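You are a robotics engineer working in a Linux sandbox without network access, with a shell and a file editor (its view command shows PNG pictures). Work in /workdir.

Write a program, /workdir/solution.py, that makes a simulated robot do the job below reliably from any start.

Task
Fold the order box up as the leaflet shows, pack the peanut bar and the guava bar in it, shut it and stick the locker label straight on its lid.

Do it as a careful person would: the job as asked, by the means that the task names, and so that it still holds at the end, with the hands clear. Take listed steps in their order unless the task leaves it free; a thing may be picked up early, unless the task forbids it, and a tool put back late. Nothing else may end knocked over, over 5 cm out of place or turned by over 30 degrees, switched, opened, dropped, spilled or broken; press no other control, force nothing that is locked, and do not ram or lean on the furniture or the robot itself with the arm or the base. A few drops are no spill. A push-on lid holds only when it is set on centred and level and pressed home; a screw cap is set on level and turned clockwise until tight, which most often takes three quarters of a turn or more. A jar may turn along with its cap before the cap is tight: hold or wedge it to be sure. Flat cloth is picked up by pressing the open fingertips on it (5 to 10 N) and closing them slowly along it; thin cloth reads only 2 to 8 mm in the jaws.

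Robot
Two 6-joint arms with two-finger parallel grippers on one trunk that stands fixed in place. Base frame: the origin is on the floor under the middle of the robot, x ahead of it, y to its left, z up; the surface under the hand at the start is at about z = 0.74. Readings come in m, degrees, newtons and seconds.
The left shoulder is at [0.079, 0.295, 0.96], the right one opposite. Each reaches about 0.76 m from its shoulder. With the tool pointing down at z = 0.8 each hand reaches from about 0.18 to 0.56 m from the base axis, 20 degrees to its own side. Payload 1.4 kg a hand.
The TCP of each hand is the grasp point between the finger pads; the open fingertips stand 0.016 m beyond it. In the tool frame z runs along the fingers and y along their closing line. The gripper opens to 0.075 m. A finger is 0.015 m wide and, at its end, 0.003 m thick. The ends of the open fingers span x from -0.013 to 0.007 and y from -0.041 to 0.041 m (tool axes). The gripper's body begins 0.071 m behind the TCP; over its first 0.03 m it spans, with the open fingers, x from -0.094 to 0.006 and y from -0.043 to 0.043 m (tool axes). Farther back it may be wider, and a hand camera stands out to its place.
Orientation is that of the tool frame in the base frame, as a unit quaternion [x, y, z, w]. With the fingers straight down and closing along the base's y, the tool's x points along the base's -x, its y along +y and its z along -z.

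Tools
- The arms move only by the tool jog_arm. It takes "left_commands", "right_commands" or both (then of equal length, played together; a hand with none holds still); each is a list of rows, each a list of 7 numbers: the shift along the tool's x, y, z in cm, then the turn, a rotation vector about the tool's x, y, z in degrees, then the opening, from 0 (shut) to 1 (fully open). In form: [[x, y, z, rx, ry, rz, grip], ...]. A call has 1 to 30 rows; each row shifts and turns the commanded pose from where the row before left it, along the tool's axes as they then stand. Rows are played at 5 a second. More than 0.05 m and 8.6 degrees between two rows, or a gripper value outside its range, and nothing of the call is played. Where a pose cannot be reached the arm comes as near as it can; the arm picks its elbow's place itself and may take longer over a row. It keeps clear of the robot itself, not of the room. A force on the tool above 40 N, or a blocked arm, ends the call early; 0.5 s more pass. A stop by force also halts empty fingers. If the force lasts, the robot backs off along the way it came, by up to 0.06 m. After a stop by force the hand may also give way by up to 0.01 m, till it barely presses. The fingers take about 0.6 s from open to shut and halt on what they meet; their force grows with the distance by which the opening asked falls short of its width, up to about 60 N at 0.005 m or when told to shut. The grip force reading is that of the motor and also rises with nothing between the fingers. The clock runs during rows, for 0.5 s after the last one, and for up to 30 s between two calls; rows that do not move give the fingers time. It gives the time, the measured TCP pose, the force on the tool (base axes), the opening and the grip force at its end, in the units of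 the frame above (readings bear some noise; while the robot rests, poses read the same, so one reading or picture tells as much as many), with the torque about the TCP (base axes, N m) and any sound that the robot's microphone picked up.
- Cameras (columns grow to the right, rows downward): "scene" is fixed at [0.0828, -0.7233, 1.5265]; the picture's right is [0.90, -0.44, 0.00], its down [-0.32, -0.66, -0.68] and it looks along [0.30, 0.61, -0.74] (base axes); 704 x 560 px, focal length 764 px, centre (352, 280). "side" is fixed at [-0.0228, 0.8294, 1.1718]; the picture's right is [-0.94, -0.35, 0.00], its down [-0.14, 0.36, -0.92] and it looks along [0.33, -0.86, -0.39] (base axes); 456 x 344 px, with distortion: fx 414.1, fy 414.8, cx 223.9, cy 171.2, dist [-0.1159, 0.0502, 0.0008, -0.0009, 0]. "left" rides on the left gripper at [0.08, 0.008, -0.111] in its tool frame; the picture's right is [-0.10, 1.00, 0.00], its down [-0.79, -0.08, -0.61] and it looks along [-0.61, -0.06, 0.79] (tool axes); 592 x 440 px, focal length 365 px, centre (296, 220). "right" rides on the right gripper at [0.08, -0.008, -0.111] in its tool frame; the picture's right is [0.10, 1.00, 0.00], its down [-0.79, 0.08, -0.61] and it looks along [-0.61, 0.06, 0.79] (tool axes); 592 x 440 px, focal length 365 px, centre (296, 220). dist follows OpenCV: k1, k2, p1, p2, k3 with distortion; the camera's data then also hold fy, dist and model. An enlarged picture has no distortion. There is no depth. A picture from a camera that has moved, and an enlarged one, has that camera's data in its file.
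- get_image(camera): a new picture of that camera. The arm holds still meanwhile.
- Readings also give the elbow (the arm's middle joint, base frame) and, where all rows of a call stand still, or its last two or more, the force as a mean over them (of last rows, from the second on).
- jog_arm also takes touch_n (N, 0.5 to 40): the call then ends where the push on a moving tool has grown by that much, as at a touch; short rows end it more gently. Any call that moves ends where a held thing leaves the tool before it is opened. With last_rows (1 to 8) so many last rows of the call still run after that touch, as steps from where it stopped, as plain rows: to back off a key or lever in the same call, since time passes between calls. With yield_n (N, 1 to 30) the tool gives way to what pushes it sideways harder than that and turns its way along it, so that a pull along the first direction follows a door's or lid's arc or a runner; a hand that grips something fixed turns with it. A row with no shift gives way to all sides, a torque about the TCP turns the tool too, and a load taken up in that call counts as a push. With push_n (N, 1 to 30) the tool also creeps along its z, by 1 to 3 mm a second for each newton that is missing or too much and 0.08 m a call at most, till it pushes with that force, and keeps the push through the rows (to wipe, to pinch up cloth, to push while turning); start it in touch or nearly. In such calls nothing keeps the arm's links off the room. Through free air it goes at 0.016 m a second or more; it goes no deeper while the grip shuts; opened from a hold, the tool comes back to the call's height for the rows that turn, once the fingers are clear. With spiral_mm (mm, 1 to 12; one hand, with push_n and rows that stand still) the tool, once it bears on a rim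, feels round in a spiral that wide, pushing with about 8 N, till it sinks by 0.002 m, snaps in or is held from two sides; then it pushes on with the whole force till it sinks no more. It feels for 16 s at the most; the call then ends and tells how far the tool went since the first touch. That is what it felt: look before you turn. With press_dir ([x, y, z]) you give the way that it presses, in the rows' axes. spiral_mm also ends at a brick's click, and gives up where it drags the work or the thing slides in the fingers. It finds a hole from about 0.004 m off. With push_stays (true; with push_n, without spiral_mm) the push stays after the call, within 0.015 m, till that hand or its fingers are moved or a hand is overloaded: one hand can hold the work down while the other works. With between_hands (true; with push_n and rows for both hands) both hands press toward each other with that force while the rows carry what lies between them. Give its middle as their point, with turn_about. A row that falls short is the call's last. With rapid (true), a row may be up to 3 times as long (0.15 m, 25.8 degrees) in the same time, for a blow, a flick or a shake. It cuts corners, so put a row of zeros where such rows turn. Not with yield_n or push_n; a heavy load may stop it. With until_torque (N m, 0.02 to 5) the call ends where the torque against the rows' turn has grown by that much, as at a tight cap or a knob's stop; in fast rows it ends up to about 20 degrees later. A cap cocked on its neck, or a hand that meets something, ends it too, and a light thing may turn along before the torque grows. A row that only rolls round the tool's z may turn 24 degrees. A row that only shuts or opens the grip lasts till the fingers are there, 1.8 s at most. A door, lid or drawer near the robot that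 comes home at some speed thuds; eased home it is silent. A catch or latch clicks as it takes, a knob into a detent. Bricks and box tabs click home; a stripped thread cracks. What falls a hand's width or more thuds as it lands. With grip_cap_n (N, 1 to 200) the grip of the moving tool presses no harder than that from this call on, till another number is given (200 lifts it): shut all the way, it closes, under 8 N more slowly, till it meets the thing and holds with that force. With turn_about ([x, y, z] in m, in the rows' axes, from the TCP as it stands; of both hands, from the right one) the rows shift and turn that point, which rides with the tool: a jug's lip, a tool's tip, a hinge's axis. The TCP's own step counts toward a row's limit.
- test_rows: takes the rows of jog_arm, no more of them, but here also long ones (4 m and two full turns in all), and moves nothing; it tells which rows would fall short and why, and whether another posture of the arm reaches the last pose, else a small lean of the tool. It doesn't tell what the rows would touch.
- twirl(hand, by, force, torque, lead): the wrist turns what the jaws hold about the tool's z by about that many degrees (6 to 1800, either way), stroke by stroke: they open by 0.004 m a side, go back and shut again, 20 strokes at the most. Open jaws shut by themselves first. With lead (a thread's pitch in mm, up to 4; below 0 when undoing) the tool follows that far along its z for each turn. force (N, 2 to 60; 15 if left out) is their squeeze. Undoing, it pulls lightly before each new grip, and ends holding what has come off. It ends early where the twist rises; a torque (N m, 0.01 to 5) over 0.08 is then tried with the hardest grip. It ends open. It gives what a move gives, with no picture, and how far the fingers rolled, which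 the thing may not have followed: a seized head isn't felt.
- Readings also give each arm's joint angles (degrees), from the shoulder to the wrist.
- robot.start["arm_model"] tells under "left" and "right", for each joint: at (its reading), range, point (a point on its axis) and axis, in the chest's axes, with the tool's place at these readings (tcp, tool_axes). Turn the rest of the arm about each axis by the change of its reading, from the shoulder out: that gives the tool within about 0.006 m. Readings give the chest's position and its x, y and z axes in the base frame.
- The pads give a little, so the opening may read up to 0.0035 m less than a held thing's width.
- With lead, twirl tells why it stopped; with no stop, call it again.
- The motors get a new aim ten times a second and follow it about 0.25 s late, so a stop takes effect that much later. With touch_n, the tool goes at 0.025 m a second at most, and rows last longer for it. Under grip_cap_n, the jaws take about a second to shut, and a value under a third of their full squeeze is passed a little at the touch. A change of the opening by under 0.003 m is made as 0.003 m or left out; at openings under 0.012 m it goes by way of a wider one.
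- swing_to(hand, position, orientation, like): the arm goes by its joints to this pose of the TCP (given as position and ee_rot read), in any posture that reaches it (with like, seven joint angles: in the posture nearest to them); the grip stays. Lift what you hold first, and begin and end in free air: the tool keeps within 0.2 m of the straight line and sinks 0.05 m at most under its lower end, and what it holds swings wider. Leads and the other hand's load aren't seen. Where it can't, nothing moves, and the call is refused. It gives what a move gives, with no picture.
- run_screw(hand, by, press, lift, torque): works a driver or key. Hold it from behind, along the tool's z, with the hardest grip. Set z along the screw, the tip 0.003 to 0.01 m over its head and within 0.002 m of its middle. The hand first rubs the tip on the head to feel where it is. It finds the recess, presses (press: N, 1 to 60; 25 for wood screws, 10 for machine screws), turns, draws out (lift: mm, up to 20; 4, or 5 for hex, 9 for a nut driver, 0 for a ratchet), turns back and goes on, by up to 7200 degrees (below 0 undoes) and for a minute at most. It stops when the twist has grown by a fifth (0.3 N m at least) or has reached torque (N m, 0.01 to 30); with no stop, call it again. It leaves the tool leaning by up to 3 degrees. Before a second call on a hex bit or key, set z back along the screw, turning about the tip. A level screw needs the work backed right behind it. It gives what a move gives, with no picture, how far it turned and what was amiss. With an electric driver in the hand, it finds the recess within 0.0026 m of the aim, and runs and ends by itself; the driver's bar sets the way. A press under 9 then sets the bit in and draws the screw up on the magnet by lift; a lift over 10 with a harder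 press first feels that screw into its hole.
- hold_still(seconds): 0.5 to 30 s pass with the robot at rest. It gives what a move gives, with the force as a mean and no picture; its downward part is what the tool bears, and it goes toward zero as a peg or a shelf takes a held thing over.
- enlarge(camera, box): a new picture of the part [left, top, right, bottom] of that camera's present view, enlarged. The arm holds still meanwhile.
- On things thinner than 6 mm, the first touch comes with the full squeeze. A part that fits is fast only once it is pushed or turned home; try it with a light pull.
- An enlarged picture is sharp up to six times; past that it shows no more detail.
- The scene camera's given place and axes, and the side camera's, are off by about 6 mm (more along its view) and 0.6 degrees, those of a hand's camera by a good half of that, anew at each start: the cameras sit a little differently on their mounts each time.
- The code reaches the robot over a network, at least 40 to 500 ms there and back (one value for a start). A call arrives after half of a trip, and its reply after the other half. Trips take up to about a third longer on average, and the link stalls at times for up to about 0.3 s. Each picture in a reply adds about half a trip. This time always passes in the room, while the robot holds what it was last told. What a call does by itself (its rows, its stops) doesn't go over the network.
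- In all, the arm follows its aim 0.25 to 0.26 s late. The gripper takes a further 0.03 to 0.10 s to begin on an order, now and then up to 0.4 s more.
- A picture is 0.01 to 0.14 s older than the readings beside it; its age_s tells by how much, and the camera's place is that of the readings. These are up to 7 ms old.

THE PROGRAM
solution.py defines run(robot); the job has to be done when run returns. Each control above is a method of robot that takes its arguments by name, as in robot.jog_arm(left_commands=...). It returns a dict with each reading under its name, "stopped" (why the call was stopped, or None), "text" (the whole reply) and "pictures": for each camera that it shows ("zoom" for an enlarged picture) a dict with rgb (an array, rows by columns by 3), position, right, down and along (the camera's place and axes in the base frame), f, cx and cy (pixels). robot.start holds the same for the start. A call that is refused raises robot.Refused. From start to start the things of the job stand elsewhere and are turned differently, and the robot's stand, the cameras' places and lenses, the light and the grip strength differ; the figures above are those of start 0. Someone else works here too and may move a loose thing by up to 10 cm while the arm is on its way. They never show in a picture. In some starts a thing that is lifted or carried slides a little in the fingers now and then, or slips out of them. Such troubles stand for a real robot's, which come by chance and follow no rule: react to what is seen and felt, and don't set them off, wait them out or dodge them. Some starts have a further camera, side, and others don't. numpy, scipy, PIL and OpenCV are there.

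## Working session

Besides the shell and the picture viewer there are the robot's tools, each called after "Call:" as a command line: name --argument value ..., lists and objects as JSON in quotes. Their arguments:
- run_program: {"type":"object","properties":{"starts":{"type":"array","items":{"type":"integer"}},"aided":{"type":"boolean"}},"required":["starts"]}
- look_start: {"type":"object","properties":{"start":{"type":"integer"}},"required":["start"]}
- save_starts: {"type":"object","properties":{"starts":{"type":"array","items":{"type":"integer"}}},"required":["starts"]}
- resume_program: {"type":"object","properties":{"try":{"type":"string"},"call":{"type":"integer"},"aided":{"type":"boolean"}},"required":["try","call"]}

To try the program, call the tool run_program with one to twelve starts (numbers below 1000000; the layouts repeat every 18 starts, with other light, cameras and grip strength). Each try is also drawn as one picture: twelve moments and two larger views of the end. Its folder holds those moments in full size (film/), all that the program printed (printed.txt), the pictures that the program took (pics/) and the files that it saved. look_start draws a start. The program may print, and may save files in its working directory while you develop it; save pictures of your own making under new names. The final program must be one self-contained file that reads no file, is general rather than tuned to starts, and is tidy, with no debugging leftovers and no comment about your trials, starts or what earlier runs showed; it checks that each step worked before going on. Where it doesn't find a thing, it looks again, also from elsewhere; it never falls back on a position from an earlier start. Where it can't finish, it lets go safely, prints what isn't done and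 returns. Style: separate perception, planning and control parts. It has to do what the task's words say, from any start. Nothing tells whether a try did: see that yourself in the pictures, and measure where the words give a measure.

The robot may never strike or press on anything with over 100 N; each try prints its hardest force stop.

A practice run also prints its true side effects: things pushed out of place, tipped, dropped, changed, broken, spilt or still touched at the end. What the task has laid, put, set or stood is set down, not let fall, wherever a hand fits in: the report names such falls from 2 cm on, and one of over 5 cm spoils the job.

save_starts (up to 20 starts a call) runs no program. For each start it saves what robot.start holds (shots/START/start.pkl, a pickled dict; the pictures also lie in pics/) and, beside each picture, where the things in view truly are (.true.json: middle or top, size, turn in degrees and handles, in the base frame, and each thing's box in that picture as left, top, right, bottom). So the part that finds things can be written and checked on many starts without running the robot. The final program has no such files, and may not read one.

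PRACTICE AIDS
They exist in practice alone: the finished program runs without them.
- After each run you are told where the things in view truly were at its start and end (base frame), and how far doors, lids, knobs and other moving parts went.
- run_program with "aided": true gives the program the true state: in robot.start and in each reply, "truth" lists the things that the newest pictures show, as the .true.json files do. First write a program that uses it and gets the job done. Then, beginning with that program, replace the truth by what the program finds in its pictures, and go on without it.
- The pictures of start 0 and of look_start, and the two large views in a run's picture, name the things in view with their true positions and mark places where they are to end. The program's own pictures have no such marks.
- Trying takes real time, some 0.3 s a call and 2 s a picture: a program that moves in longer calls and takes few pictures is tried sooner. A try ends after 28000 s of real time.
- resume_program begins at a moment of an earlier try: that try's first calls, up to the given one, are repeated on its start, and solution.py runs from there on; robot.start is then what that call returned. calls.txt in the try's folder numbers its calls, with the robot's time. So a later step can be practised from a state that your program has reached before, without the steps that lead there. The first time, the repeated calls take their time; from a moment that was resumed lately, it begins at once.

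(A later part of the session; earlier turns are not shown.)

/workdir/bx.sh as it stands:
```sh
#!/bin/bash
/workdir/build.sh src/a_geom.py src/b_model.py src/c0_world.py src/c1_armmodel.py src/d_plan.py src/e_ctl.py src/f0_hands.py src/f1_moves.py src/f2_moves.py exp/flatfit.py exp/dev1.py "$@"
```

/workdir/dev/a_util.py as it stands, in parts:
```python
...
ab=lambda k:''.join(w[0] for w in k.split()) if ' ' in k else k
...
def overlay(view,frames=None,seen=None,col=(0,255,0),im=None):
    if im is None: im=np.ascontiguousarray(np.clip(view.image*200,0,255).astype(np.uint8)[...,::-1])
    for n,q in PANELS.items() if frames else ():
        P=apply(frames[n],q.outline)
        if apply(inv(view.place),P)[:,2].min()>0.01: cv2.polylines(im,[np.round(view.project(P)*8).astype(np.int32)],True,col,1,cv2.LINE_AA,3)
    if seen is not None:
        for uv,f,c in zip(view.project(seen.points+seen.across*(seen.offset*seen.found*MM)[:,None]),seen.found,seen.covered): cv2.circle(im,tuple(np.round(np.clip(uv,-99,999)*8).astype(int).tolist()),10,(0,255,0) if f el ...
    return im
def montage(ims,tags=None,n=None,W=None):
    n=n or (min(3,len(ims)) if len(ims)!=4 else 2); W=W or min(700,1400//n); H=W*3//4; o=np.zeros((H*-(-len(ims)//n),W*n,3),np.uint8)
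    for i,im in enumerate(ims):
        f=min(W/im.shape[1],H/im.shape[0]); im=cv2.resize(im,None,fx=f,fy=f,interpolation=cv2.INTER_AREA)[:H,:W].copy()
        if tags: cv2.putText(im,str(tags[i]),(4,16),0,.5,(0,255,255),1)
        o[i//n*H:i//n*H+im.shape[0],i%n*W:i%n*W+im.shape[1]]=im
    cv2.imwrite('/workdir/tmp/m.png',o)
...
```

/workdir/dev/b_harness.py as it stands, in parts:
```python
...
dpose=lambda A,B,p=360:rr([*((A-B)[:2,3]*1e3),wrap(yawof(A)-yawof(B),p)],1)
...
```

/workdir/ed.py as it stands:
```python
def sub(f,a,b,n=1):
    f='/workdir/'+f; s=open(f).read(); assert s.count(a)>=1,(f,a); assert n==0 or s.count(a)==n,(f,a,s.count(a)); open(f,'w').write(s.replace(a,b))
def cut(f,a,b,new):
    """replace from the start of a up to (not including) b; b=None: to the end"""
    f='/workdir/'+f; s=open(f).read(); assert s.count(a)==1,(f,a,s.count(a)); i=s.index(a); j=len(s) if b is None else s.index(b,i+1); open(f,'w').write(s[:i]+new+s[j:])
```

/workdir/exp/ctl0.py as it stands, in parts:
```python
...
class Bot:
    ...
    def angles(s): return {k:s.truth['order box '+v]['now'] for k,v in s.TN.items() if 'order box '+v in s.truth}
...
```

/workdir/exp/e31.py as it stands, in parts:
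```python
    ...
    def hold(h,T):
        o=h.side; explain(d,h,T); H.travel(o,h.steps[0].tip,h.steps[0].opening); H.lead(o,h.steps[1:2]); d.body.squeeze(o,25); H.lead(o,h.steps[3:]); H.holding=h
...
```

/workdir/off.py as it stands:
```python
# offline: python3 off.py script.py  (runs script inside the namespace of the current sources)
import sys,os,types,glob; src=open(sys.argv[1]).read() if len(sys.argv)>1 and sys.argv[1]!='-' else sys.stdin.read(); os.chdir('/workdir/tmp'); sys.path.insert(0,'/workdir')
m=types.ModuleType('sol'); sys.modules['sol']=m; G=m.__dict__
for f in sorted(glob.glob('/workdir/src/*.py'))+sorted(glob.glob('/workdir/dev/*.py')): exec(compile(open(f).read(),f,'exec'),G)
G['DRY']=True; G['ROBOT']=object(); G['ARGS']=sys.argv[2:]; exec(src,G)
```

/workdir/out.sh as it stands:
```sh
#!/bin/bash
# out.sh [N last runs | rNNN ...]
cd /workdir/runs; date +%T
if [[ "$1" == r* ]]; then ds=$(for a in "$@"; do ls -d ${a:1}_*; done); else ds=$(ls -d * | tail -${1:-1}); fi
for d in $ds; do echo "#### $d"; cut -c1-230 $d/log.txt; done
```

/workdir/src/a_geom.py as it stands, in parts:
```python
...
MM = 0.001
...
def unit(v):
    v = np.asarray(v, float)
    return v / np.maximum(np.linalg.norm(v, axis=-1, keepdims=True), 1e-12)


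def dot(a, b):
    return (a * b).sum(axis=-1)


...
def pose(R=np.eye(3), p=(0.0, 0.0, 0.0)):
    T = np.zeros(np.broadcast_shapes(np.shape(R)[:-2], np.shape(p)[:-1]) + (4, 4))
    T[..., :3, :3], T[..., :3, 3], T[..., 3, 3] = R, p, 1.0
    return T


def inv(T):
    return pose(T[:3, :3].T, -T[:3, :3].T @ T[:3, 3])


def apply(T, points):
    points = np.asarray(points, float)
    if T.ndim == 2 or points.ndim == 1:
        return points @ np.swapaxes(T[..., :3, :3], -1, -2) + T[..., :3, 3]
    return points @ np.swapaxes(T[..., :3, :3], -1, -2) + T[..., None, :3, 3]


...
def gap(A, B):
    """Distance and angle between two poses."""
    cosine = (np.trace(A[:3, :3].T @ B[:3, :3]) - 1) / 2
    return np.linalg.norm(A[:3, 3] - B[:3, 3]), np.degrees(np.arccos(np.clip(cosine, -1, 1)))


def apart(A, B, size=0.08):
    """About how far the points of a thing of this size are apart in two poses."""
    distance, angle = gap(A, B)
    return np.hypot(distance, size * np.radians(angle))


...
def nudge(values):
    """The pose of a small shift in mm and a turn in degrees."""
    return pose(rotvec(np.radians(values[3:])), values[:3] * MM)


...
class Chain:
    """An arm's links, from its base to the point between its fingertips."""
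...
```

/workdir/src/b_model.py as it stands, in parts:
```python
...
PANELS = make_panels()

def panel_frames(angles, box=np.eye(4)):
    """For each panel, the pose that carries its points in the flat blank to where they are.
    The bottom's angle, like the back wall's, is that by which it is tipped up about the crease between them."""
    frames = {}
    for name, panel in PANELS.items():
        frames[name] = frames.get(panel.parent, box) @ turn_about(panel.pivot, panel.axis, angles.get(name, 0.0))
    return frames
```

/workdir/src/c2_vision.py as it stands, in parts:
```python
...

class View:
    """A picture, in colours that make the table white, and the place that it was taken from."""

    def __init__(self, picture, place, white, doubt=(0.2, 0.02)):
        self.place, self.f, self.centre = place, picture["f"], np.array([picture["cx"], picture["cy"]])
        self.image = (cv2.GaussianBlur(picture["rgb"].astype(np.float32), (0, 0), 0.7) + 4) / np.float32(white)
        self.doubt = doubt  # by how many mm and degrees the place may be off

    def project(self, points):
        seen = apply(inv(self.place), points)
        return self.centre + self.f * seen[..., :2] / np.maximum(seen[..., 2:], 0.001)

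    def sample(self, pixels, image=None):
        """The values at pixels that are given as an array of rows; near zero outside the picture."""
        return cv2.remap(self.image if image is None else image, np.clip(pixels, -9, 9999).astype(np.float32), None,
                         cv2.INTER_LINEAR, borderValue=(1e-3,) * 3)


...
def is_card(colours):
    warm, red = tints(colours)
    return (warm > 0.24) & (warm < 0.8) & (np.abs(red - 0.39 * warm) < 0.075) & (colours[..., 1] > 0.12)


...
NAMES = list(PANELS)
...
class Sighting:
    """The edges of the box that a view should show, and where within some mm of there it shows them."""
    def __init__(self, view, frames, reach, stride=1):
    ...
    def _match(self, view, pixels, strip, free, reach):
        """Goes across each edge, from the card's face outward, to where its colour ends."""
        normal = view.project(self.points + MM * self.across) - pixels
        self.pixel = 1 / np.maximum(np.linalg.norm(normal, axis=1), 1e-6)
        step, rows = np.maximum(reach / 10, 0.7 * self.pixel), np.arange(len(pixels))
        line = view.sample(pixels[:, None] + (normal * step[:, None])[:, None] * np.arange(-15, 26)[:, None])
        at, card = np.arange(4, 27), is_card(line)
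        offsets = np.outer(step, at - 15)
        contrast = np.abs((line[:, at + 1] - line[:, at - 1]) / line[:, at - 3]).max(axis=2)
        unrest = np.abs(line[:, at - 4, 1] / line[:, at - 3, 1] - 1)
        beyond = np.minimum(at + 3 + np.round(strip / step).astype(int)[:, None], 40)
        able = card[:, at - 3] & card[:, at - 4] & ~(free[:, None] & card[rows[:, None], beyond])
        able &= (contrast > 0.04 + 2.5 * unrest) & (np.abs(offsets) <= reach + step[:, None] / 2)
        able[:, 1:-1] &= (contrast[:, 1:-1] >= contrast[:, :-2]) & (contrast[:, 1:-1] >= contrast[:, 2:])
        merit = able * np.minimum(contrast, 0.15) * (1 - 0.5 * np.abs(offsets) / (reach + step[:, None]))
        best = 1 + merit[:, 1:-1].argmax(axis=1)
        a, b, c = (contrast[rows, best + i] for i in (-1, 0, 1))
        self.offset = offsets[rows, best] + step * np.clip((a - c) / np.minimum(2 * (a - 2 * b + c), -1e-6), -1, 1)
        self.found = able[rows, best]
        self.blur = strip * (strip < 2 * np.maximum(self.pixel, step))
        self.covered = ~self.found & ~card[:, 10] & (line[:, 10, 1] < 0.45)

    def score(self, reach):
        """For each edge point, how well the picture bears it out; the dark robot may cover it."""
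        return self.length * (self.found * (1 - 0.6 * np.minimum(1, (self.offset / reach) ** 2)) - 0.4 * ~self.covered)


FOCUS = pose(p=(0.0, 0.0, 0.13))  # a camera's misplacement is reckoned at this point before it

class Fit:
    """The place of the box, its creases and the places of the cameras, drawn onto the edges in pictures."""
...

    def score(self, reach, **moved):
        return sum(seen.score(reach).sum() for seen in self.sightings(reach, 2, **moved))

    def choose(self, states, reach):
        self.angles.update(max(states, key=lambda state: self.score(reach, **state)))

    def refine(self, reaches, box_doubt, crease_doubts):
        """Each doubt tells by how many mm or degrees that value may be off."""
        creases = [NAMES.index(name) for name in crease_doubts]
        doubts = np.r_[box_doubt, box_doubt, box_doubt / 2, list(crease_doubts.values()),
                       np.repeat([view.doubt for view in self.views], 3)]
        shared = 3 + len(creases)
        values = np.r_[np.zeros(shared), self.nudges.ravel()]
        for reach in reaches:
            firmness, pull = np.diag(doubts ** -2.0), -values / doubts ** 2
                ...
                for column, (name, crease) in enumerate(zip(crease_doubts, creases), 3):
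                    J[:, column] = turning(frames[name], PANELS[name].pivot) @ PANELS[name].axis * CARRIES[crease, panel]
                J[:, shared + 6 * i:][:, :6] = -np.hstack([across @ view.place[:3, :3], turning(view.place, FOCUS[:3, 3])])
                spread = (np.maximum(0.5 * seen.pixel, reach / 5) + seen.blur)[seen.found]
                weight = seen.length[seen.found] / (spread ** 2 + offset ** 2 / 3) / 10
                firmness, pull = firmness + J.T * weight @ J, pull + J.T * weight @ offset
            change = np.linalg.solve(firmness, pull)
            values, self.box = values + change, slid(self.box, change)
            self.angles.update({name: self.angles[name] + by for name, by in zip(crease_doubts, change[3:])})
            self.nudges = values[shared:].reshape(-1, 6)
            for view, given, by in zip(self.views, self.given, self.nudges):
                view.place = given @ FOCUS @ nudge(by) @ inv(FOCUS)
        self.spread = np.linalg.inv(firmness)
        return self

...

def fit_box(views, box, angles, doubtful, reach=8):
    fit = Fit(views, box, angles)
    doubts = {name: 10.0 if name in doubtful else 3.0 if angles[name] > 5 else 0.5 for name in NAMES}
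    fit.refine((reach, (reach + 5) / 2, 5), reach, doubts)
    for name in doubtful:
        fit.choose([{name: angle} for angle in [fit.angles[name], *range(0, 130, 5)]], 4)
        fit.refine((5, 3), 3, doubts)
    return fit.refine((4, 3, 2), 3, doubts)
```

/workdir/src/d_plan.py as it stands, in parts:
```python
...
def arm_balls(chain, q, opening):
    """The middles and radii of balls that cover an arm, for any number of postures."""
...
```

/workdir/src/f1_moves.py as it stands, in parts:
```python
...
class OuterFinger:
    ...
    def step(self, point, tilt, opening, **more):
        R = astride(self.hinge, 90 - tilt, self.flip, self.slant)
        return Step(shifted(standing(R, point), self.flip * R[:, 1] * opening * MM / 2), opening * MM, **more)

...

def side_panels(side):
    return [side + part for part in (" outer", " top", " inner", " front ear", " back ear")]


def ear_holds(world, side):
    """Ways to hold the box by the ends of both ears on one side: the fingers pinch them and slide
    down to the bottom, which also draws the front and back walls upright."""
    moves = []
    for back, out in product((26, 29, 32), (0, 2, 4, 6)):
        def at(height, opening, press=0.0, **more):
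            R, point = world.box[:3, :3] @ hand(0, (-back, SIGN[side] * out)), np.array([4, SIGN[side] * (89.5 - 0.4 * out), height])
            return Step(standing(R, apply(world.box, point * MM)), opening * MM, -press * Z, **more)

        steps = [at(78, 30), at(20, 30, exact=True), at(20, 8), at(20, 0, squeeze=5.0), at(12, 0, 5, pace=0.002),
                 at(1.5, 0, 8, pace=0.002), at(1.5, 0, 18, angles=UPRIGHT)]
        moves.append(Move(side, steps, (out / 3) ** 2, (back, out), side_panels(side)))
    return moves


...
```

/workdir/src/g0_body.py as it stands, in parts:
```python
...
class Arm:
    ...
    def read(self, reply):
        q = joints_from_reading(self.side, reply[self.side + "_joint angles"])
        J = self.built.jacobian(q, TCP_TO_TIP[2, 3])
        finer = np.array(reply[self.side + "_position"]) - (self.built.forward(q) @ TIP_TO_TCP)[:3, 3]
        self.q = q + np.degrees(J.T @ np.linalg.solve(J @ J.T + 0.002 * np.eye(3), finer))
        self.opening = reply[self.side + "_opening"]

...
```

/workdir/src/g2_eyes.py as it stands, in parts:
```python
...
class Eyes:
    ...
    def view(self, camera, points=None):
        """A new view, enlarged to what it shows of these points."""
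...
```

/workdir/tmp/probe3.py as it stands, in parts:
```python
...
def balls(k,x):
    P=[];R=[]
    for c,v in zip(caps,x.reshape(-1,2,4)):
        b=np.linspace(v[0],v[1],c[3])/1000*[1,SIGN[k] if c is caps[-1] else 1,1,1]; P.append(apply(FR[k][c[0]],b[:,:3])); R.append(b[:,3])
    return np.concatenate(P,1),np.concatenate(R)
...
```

```bash
cd /workdir && ./out.sh 3 | grep -v "spot\|shot failed" | cut -c1-170
```

```text
11:09:02
#### 087_start3
0 0s == 0 finding the things (real 0 cpu 0)
18 21s    edge 0.196 leaflet 715,113,3.0
37 52s    look 0.98 box 375,87,-17.7
55 78s    cal 0.80 0.9,-0.1,1.1,-0.1,-0.7 5.1,-0.0,-2.6,-0.1,-0.6 G 1.5,-0.6,0.3
61 78s    edge 0.192 leaflet 708,119,3.0
61 78s == 1 breaking the creases (real 94 cpu 6)
61 78s  # first_folds L (-30, 1) c1.1  | hold R (100, -40, 1.5) c0.7 
65 115s    look 0.96 box 368,87,-17.7
78 135s    look 0.92 TILT8 bottom=8
90 167s    look 0.95 TILT35 bottom=35 front=50
95 174s    look 0.95 box 370,68,-4.0 bottom=0 front=47 back=29
95 174s  # front_wall_folds R (90, (-12, -25), -40) c0.3  | hold L (25, 50, 1.5, 90) c0.0 
106 194s      front=135.7 lfe=-2.1 tip -25,-40,35 e -2,-0,1 f 3.2,0.7,-4.6 B0.5,-0.4,0.3
108 196s      front=136.0 lfe=-3.0 tip -24,-42,34 e 0,-2,-0 f 4.5,0.3,-6.5 B0.5,-0.4,0.3
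110 197s      front=136.0 lfe=-3.0 tip -24,-42,34 e 0,-2,-0 f 6.6,0.1,-9.7 B0.5,-0.4,0.3
112 199s      front=136.1 lfe=-3.1 tip -23,-43,33 e 0,-3,-1 f 9.2,-0.2,-13.5 B0.5,-0.4,0.3
114 200s      front=140.1 lfe=-10.4 tip -21,-44,31 e 3,-4,-4 f 11.5,-1.2,-16.5 B0.7,-0.4,0.3
116 202s      front=153.1 lfe=-47.5 tip -16,-44,22 e 5,-4,-10 f 12.0,-3.1,-19.4 B0.7,-0.4,0.3
118 212s      front=160.8 lfe=-77.9 tip -13,-44,16 e 9,-4,-16 f 9.9,-4.8,-14.6 B0.7,-0.4,0.3
124 220s    look 0.81 front=96 lfe=-44(!-0) rfe=-44(!0)
125 220s      front=96.0 lfe=-44.4 tip -83,-38,90 e 3,1,2 f 0.0,0.2,-0.7 B0.4,0.0,0.1
125 220s  # back_wall_folds R (0, 15) c2.8  | hold L (10, 190, 1.5, 0) c0.3 
140 250s      lid=8.1 rw=0.2 tip -85,-43,126 e -1,-1,1 f 0.1,1.8,-1.9 B0.3,-0.0,-0.1
143 252s      lid=6.1 rw=0.2 tip -42,-31,115 e -1,-1,-2 f -0.5,0.2,-0.4 B0.3,-0.0,-0.1
145 254s      back=131.4 lid=5.2 rw=0.2 tip -15,-30,84 e -1,0,-3 f -1.2,-1.1,0.5 B0.4,0.0,0.2
147 256s      back=134.4 lid=4.3 rw=0.2 rbe=-0.3 tip 8,-30,58 e -2,0,-3 f -1.3,-0.5,-0.2 B0.5,0.1,0.3
149 258s      back=135.6 lid=1.7 rw=0.2 rbe=-1.3 tip 22,-28,42 e -7,2,1 f -1.1,0.0,-3.0 B0.5,0.1,0.3
151 259s      back=139.4 lid=1.7 rw=0.2 rbe=-5.4 tip 19,-29,38 e -5,1,0 f -2.7,0.2,-6.7 B0.5,0.1,0.3
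153 261s      back=143.2 lid=1.7 rw=0.2 rbe=-12.9 tip 15,-30,34 e -7,-0,-2 f -4.5,0.1,-9.7 B0.5,0.1,0.3
155 262s      back=147.0 lid=1.7 rw=0.2 rbe=-22.0 tip 9,-32,28 e -10,-1,-4 f -6.3,-0.3,-13.8 B0.5,0.1,0.3
157 264s      back=150.4 lid=0.7 rw=0.2 rbe=-31.7 tip 6,-32,23 e -11,-2,-7 f -7.9,-1.0,-19.0 B0.5,0.1,0.3
159 266s      back=154.6 lid=-7.5 rw=0.1 rbe=-47.0 tip 1,-34,14 e -15,-3,-13 f -9.8,-3.2,-24.5 B0.5,0.1,0.3
161 275s      back=162.8 lid=-16.0 rw=-0.0 rbe=-78.8 tip -3,-34,7 e -18,-3,-21 f -9.8,-6.0,-21.2 B0.3,0.1,0.1
167 287s    look 0.88 front=82? back=99 lid=-3 lbe=-45(!-1) rbe=-45(!-0)
168 287s      back=99.3 lid=-2.6 rw=-0.0 rbe=-44.8 tip 151,-98,169 e 4,-1,-1 f -0.3,-0.0,0.1 B0.5,-0.1,0.2
168 287s STOPPED
168 287s end real 523 cpu 51 pics 100
#### 087_start5
0 0s == 0 finding the things (real 0 cpu 0)
14 8s    edge 0.166 leaflet 605,68,19.0
33 41s    look 0.97 box 331,117,-0.1
54 74s    cal 0.95 -11.1,-0.8,1.5,0.0,-0.1 -1.1,3.3,0.8,-0.3,-0.9 G 0.7,-1.2,-0.5
60 74s    edge 0.188 leaflet 593,102,22.0
60 74s == 1 breaking the creases (real 89 cpu 6)
60 74s  # slide_blank L ((0, 185), 0, (0, 0)) c0.5 
60 74s  #  beside R ((35, -185), 0, (0, 0)) c0.6 
64 113s    look 0.97 box 343,111,-0.1
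70 122s    look 0.89 box 320,25,-10.0
70 122s  # slide_blank L ((-35, 185), 0, (0, 0)) c0.5 
70 122s  #  beside R ((35, -185), 0, (0, 0)) c0.6 
79 133s    look 0.90 box 329,29,-14.1
79 133s  # first_folds L (70, 1) c1.5  | hold R (100, 40, 1.5) c0.2 
97 163s    look 0.96 TILT8 bottom=8
109 198s    look 0.93 TILT35 bottom=35 front=51
114 204s    look 0.92 box 348,25,-5.3 bottom=0 front=46 back=29
114 204s  # front_wall_folds L (-90, (-12, 25), 40) c1.3  | hold R (25, -50, 1.5, 90) c0.0 
126 226s      front=137.5 lfe=-4.3 tip -26,42,34 e -3,2,1 f 3.2,-1.2,-5.3 B-0.1,0.1,0.2
128 228s      front=138.4 lfe=-7.4 tip -25,42,33 e -2,2,-1 f 4.8,-1.0,-7.8 B-0.1,0.1,0.2
130 229s      front=143.4 lfe=-18.0 tip -22,42,30 e 1,2,-3 f 6.8,-0.3,-9.9 B-0.1,0.1,0.2
132 231s      front=149.4 lfe=-35.2 tip -19,43,26 e 1,3,-4 f 7.9,-0.2,-14.9 B-0.1,0.1,0.2
134 240s      front=158.1 lfe=-69.4 tip -16,43,20 e 4,3,-9 f 5.7,1.7,-7.8 B-0.1,0.1,0.2
139 246s    look 0.85 front=94 lfe=-39(!-1) rfe=-39(!-0)
140 246s      front=94.3 lfe=-38.9 tip -83,40,88 e 3,-0,1 f -0.2,0.1,0.2 B-0.2,0.0,0.2
140 246s  # back_wall_folds R (0, 15) c5.9 feeder:2@1 | hold L (10, 190, 1.5, 0) c0.3 
156 280s      lid=8.5 rw=0.1 tip -84,-44,124 e 0,-2,-2 f -0.3,0.8,-1.0 B-0.6,-0.0,-0.1
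159 282s      lid=6.2 rw=0.1 tip -46,-32,115 e -5,-1,-1 f 0.5,1.4,-1.9 B-0.6,-0.0,-0.1
161 284s      back=131.8 lid=5.8 rw=0.1 rbe=-0.5 tip -16,-32,85 e -2,-2,-2 f -0.7,0.6,-1.0 B-0.4,-0.1,-0.0
163 286s      back=134.5 lid=4.3 rw=0.1 rbe=-0.5 tip 7,-32,60 e -3,-2,-2 f -0.9,0.8,-2.0 B-0.5,-0.1,-0.1
165 288s      back=135.6 lid=1.8 rw=0.1 rbe=-1.3 tip 21,-29,43 e -7,2,2 f -1.1,0.5,-3.6 B-0.5,-0.1,-0.1
167 289s      back=139.9 lid=1.8 rw=0.1 rbe=-5.8 tip 18,-30,39 e -6,0,1 f -3.2,1.2,-8.1 B-0.5,-0.1,-0.1
169 290s      back=144.6 lid=1.8 rw=0.1 rbe=-15.2 tip 12,-32,32 e -9,-2,-2 f -6.0,0.9,-12.7 B-0.5,-0.1,-0.1
171 292s      back=148.4 lid=1.8 rw=0.1 rbe=-25.2 tip 9,-33,27 e -10,-2,-4 f -7.8,0.6,-17.8 B-0.5,-0.1,-0.1
173 302s      back=161.0 lid=-12.4 rw=-0.0 rbe=-74.0 tip 3,-34,17 e -15,-2,-15 f -7.6,-3.9,-12.7 B-0.5,-0.1,-0.1
179 313s    look 0.73 front=82? back=98(!117) lbe=-40(!0) rbe=-40(!-0)
180 313s      back=97.7 lid=0.5 rw=-0.0 rbe=-40.2 tip 150,-100,171 e 3,-4,1 f 0.6,1.7,-0.6 B-0.3,-0.2,-0.0
180 313s STOPPED
180 313s end real 539 cpu 50 pics 107
#### 087_start9
0 0s == 0 finding the things (real 0 cpu 1)
14 7s    edge 0.168 leaflet 627,-80,-9.0
33 44s    look 0.93 box 283,68,11.5
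53 76s    cal 0.95 3.3,0.1,-1.9,-0.1,-0.3 -3.8,-1.6,0.0,0.2,-1.0 G 4.2,-2.7,0.4
59 76s    edge 0.180 leaflet 624,-81,-10.0
59 76s == 1 breaking the creases (real 93 cpu 6)
59 76s  # bar_shifts L ((0, 0), ([0.41, 0.48])) c1.3 
80 140s    look 0.96 box 283,71,10.4
80 140s  # slide_blank L ((35, 185), -40, (0, 0)) c0.7 
80 140s  #  beside R ((35, -185), 0, (0, 0)) c0.5 
90 157s    look 0.97 box 330,43,-1.8
90 157s  # slide_blank L ((-35, 185), 0, (0, 0)) c0.5 
90 157s  #  beside R ((35, -185), 0, (0, 0)) c0.6 
99 172s    look 0.96 box 346,33,-6.4
99 172s  # first_folds L (50, 1) c2.6 ARM:15@25 | hold R (100, 40, 1.5) c0.4 
117 207s    look 0.96 TILT8 bottom=8
129 243s    look 0.96 TILT35 bottom=35 front=50
134 250s    look 0.90 box 358,36,-2.7 bottom=0 front=47 back=29
134 250s  # front_wall_folds R (90, (-12, -25), -40) c0.4  | hold L (25, 50, 1.5, 90) c0.0 
145 271s      front=137.1 lfe=-4.2 tip -24,-41,35 e -1,-1,2 f 3.2,0.7,-5.1 B0.3,0.5,0.3
147 273s      front=137.5 lfe=-5.7 tip -23,-42,34 e 0,-2,1 f 5.0,0.4,-8.1 B0.3,0.5,0.3
149 274s      front=141.4 lfe=-13.1 tip -21,-42,32 e 2,-3,-1 f 6.8,-0.4,-10.4 B0.3,0.5,0.3
151 284s      front=142.9 lfe=-18.2 tip -20,-42,31 e 3,-3,-3 f 6.3,-0.9,-9.0 B0.3,0.7,0.5
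156 290s    look 0.89 front=85 lfe=-7(!-1) rfe=-7(!-1)
157 290s      front=85.0 lfe=-6.6 tip -82,-37,89 e 3,2,2 f -0.1,0.2,-0.5 B0.5,1.0,0.3
157 290s  # back_wall_folds L (-30, 15) c3.6  | hold R (10, -190, 1.5, 0) c0.2 
173 327s      lid=8.9 lw=0.2 tip -88,42,125 e -3,-0,-1 f -0.1,0.6,-0.3 B0.3,0.9,0.9
176 329s      lid=6.1 lw=0.2 tip -44,30,116 e -3,0,-1 f -0.4,0.3,-0.3 B0.3,0.9,0.9
178 332s      back=131.0 lid=6.0 lw=0.2 tip -16,31,87 e -2,1,-2 f -0.8,0.2,-0.4 B0.5,0.7,0.6
180 334s      back=134.2 lid=4.2 lw=0.2 lbe=-0.8 tip 6,30,60 e -4,1,-3 f -1.2,0.6,-0.6 B0.6,0.7,0.5
182 336s      back=135.6 lid=2.3 lw=0.2 lbe=-1.4 tip 21,26,44 e -7,-4,1 f -1.8,1.6,-2.3 B0.6,0.7,0.5
184 337s      back=140.4 lid=2.3 lw=0.2 lbe=-6.6 tip 16,25,40 e -7,-5,2 f -3.7,2.3,-6.7 B0.6,0.7,0.5
186 339s      back=144.8 lid=2.3 lw=0.2 lbe=-16.8 tip 10,27,34 e -10,-2,-1 f -5.7,2.4,-10.6 B0.6,0.7,0.5
188 349s      back=153.9 lid=-0.8 lw=0.2 lbe=-49.7 tip 7,32,28 e -13,3,-7 f -6.0,2.1,-8.5 B0.2,0.7,0.7
194 360s    look 0.78 back=92 lbe=-24(!-0) rbe=-24(!-0)
195 360s      back=91.9 lid=1.5 lw=0.2 lbe=-24.5 tip 153,99,169 e 1,1,1 f -0.2,-0.4,-0.2 B0.5,1.1,0.9
195 360s STOPPED
195 360s end real 585 cpu 58 pics 115
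```

```bash
cd /workdir
cat > dev/c_replay.py <<'E'
def load_looks(pat):
    out=[]
    for d in sorted(x for p in pat.split() for x in glob.glob(f'/workdir/runs/{p}*')):
        if not os.path.exists(d+'/looks.pkl'): continue
        P=pickle.load(open(d+'/looks.pkl','rb')); files=sorted(glob.glob(d+'/pics/*_zoom.json'),key=lambda f:int(os.path.basename(f).split('_')[0]))
        m={p[0]:f for p,f in zip(P['pics'][::-1],files[::-1])}
        for r in P['looks']:
            r['id']=os.path.basename(d).replace('start','')+':%d'%r['n']
            for v in r['views']: v['file']=m.get(v['pic'][0])
            if all(v['file'] for v in r['views']): out.append(r)
    return out
def rec_balls(r):
    B=[arm_balls(Chain(s,nudge(v[3])),q,o) for s,(q,o,v) in r['arms'].items()]
    return np.vstack([np.column_stack(b) for b in B])
def rec_views(r,skip=()):
    o=[]
    for v in r['views']:
        n,cam,f,cx,cy=v['pic']
        if cam in skip: continue
        w=View(dict(rgb=cv2.imread(v['file'][:-5]+'.png')[...,::-1],f=f,cx=cx,cy=cy),v['place'],v['white'],v['doubt'],rec_balls(r)); w.cam=cam; o.append(w)
    return o
E
ls runs/086_start2/pics | head -8; ls runs/086_start2/pics/*zoom.json | wc -l; du -sh runs; df -h . | tail -1
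python3 - <<'E'
from ed import *
sub('src/c2_vision.py','''    def __init__(self, picture, place, white, doubt=(0.2, 0.02)):''','''    def __init__(self, picture, place, white, doubt=(0.2, 0.02), robot=np.zeros((0, 4))):''')
sub('src/c2_vision.py','''        self.doubt = doubt  # by how many mm and degrees the place may be off
''','''        self.doubt = doubt  # by how many mm and degrees the place may be off
        colours = self.image[::COARSE, ::COARSE]
        rays = unit(np.dstack([(np.indices(colours.shape[1::-1]).T * COARSE - self.centre) / self.f, np.ones(colours.shape[:2])]))
        middles = apply(inv(place), robot[:, :3])
        tangents = np.sqrt(np.maximum(dot(middles, middles) - robot[:, 3] ** 2, 0))
        behind_robot = (np.float32(rays) @ np.float32(middles.T) > np.where(tangents > 0.03, tangents, np.inf)).any(axis=2)
        self.hidden = ~is_card(colours) & (behind_robot | (colours[..., 1] < 0.3))
        self.cardness = np.float32(2.0 * is_card(colours) - 1 + self.hidden)
''')
sub('src/c2_vision.py','''class View:''','''COARSE = 4  # pixels to one of those in which areas are compared


class View:''')
E
python3 off.py <<'E'
L=load_looks('086'); print(len(L))
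ims=[];tags=[]
for i in ('086_2:347','086_7:389','086_0:370'):
    r=[x for x in L if x['id']==i][0]
    for v in rec_views(r):
        im=overlay(v,panel_frames({**r['est'][1],**r['true'][1]},r['true'][0]))
        h=cv2.resize(v.hidden.astype(np.uint8),im.shape[1::-1],interpolation=0)>0; c=cv2.resize(v.cardness,im.shape[1::-1],interpolation=0)>.5
        im[h,0]=200; im[c,2]=255; ims.append(im); tags.append(i+v.cam)
montage(ims,tags,4,380)
E
```

```text
000_left.json
000_left.png
000_right.json
000_right.png
000_scene.json
000_scene.png
000_side.json
000_side.png
309
2.3G	runs
/dev/vda        252G  3.8G   78G   5% /
213
```

View /workdir/tmp/m.png

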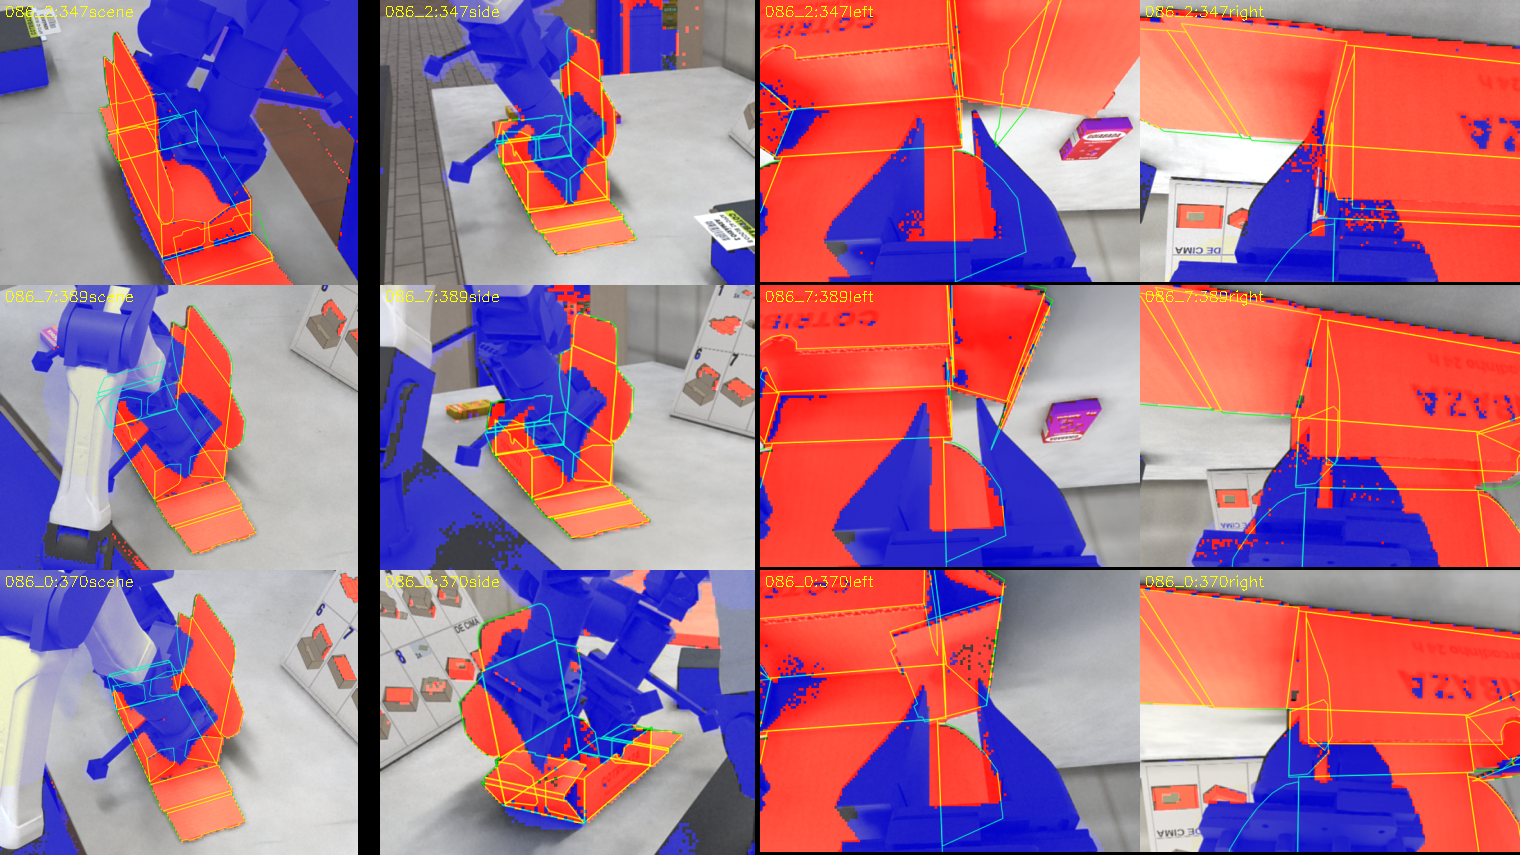

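```bash
cd /workdir && python3 - <<'E'
from ed import *
f='src/c2_vision.py'
cut(f,'        colours = self.image[::COARSE','    def project','''        self.robot, self.cardness = self._areas(robot)

    def _areas(self, balls):
        """Coarse maps: of where the robot is in the picture, and of card (1) against other things (-1)."""
        colours = self.image[::COARSE, ::COARSE]
        rays = unit(np.dstack([(np.indices(colours.shape[1::-1]).T * COARSE - self.centre) / self.f, np.ones(colours.shape[:2])]))
        middles, card = apply(inv(self.place), balls[:, :3]), is_card(colours)
        tangents = np.sqrt(np.maximum(dot(middles, middles) - balls[:, 3] ** 2, 0))
        robot = ~card & (rays @ middles.T > np.where(tangents > 0.03, tangents, np.inf)).any(axis=2)
        return np.float32(robot), np.float32(np.where(card, 1, (robot | (colours[..., 1] < 0.3)) - 1))

''')
sub(f,'''        line = view.sample(pixels[:, None] + (normal * step[:, None])[:, None] * np.arange(-15, 26)[:, None])
''','''        spots = pixels[:, None] + (normal * step[:, None])[:, None] * np.arange(-15, 26)[:, None]
        line, robot = view.sample(spots), view.sample(spots / COARSE, view.robot) > 0.5
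''')
sub(f,"able = card[:, at - 3] & card[:, at - 4] & ~(free","able = card[:, at - 3] & card[:, at - 4] & ~(robot[:, at + 4] & (line[:, at + 4, 1] < 0.5)) & ~(free")
sub(f,"self.covered = ~self.found & ~card[:, 10] & (line[:, 10, 1] < 0.45)","self.covered = ~self.found & (robot[:, 10] | robot[:, 20] | ~card[:, 10] & (line[:, 10, 1] < 0.35))")
cut(f,'    def score(self, reach, **moved)','    def refine','''    def score(self, reach, **moved):
        """How well edges and silhouettes agree with the pictures if these creases are so."""
        frames = panel_frames({**self.angles, **moved}, self.box)
        return sum(Sighting(view, frames, reach, 2).score(reach).sum() + covered_card(view, frames) / AREA for view in self.views)

    def choose(self, states, reach):
        """Takes the best of these states of some creases, if it is clearly better than the present one."""
        scores = [self.score(reach) + MARGIN] + [self.score(reach, **state) for state in states]
        self.angles.update([{}, *states][np.argmax(scores)])

''')
sub(f,'FOCUS = pose(','''def covered_card(view, frames):
    """The square mm of card in a view that the box's panels cover, less those of other things."""
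    mask = np.zeros_like(view.cardness)
    for name, frame in frames.items():
        corners = view.project(apply(frame, PANELS[name].outline)) / COARSE
        cv2.fillPoly(mask, [np.int32(np.round(np.clip(corners, -9999, 9999)))], 1.0)
    return (mask * view.cardness).sum() * (COARSE * gap(view.place, frames["bottom"])[0] / view.f / MM) ** 2


AREA, MARGIN = 60, 5
FOCUS = pose(''')
sub(f,"self.angles.update({name: self.angles[name] + by for name, by in zip(crease_doubts, change[3:])})","self.angles.update({name: np.clip(self.angles[name] + by, *bend_range(name)) for name, by in zip(crease_doubts, change[3:])})")
cut(f,'def fit_box',None,'''def guesses(name):
    """The states in which a crease may be after it has been worked; those of a side wall go together."""
    if name.endswith("outer"):
        sprung = [(outer, *rest) for outer in np.arange(0, 91, 7.5) for rest in ((1, 1), (14, 1), (36, 62), (50, 63), (55, 35))]
        return [dict(zip(side_panels(name.split()[0]), state)) for state in sprung + [(90, 70, 110), (90, 90, 90)]]
    return [] if name.endswith(("top", "inner")) else [{name: angle} for angle in np.arange(*bend_range(name), 5)]


def fit_box(views, box, angles, doubtful, fast=(), reach=8):
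    """The doubtful creases may be at any angle, the fast ones are as given, and the others are about so."""
    fit = Fit(views, box, angles)
    doubts = {name: 8.0 if name in doubtful else 3.0 if abs(angles[name]) > 5 else 0.5 for name in NAMES if name not in fast}
    fit.refine((reach, (reach + 5) / 2, 5), reach, doubts)
    for name in doubtful:
        fit.choose(guesses(name), 4)
        fit.refine((5, 3), 3, doubts)
    return fit.refine((4, 3, 2), 3, doubts)
''')
s=open('src/f1_moves.py').read(); a=s.index('def side_panels'); b=s.index('def ear_holds'); sp=s[a:b]; open('src/f1_moves.py','w').write(s[:a]+s[b:])
sub('src/b_model.py','def panel_frames(',sp+'''def bend_range(name):
    """The least and the greatest angle that a crease takes."""
    return {"bottom": (0, 90), "ear": (-60, 135), "outer": (0, 90.5), "top": (0, 95), "inner": (0, 110), "lid": (-14, 91.5)}.get(
        name.split()[-1], (0, 165))


def panel_frames(''')
E
cat > tmp/rep.py <<'E'
# replay: python3 off.py tmp/rep.py "086" part nparts "cfg"
SKIP=(); SHOW=True; STAGES=range(99); exec(ARGS[3] if len(ARGS)>3 else '')
L=[r for r in load_looks(ARGS[0]) if r['worked'] and r['true'][0] is not None and r['stage'] in STAGES][int(ARGS[1])::int(ARGS[2])]
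nb=nt=0; t0=time.process_time()
for r in L:
    A=r['true'][1]; ang=dict(r['angles']); fast=r.get('fast')
    if fast is None:
        fast=(side_panels('left') if r['stage']>8 else [])+(side_panels('right') if r['stage']>9 else []); ang.update(dict.fromkeys(fast,90.))
    f=fit_box(rec_views(r,SKIP),r['box'],ang,[n for n in NAMES if n in r['worked'] and n not in fast],fast,r['k'].get('reach',8))
    bad=[n for n in A if n not in fast and abs(f.angles[n]-A[n])>(14 if n.endswith(('top','inner')) else 3 if n in('front','back') else 5)]
    e=apart(f.box,r['true'][0])>.004; nb+=len(bad)+e; nt+=bool(bad or e)
    if SHOW and (bad or e): print(r['id'],'s%d'%r['stage'],' '.join(f'{ab(n)}={A[n]:.0f}(!{f.angles[n]:.0f})' for n in bad),'E'+dpose(f.box,r['true'][0]) if e else '')
print(ARGS[3:],len(L),'looks; bad',nt,nb,'t %.0f'%(time.process_time()-t0))
E
cat > rep.sh <<'E'
cd /workdir; export MALLOC_MMAP_THRESHOLD_=1000000000 MALLOC_TRIM_THRESHOLD_=1000000000 OMP_NUM_THREADS=1 OPENBLAS_NUM_THREADS=1; (python3 off.py tmp/rep.py "$1" 0 2 "$2" > tmp/d1.txt &  python3 off.py tmp/rep.py "$1" 1 2 "$2" > tmp/d2.txt; wait); sort -t: -k1,1 -k2,2n tmp/d1.txt tmp/d2.txt
E
chmod +x rep.sh; ./rep.sh "085 086"
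```

```text
085_4:103 s1 back=4(!0) 
085_4:179 s4 lfe=92(!101) 
085_4:200 s5 lfe=76(!89) 
085_4:278 s8 lo=13(!22) rfe=90(!81) 
085_4:342 s8 lfe=90(!122) lbe=90(!101) 
085_4:383 s9 rt=82(!62) ri=98(!29) 
085_4:397 s9 rbe=90(!83) 
086_0:276 s5 lfe=76(!85) 
086_0:355 s8 rfe=118(!90) rbe=121(!94) 
086_0:370 s8 lfe=89(!73) lbe=86(!92) rbe=116(!125) 
086_0:395 s8 rfe=120(!97) rbe=116(!94) 
086_0:413 s8 lt=52(!34) rfe=95(!114) rbe=90(!121) 
086_0:442 s8 front=92(!88) lo=42(!67) rfe=111(!97) rbe=115(!96) 
086_0:462 s8 front=92(!84) rfe=115(!99) rbe=120(!95) E-3.4,0.0,2.1
086_0:478 s8 front=92(!126) rfe=110(!96) rbe=111(!92) 
086_11:276 s8 rfe=76(!70) rbe=82(!99) 
086_11:288 s8 lt=49(!68) li=64(!46) 
086_2:335 s8 rfe=88(!82) 
086_2:371 s8 rfe=109(!87) rbe=110(!84) 
086_2:385 s8 li=106(!25) rfe=105(!110) rbe=106(!119) 
086_2:405 s8 lfe=90(!108) lbe=90(!108) 
086_2:590 s14 tuck=101(!111) 
086_2:597 s14 lid=91(!85) tuck=88(!97) 
086_7:325 s8 lo=17(!23) 
086_7:341 s8 lo=8(!21) rfe=106(!92) rbe=108(!94) 
086_7:377 s8 rfe=105(!95) rbe=106(!94) 
086_7:389 s8 rfe=110(!99) 
086_7:430 s8 rfe=108(!94) rbe=110(!92) 
[''] 47 looks; bad 14 24 t 39
[''] 47 looks; bad 14 32 t 37
```

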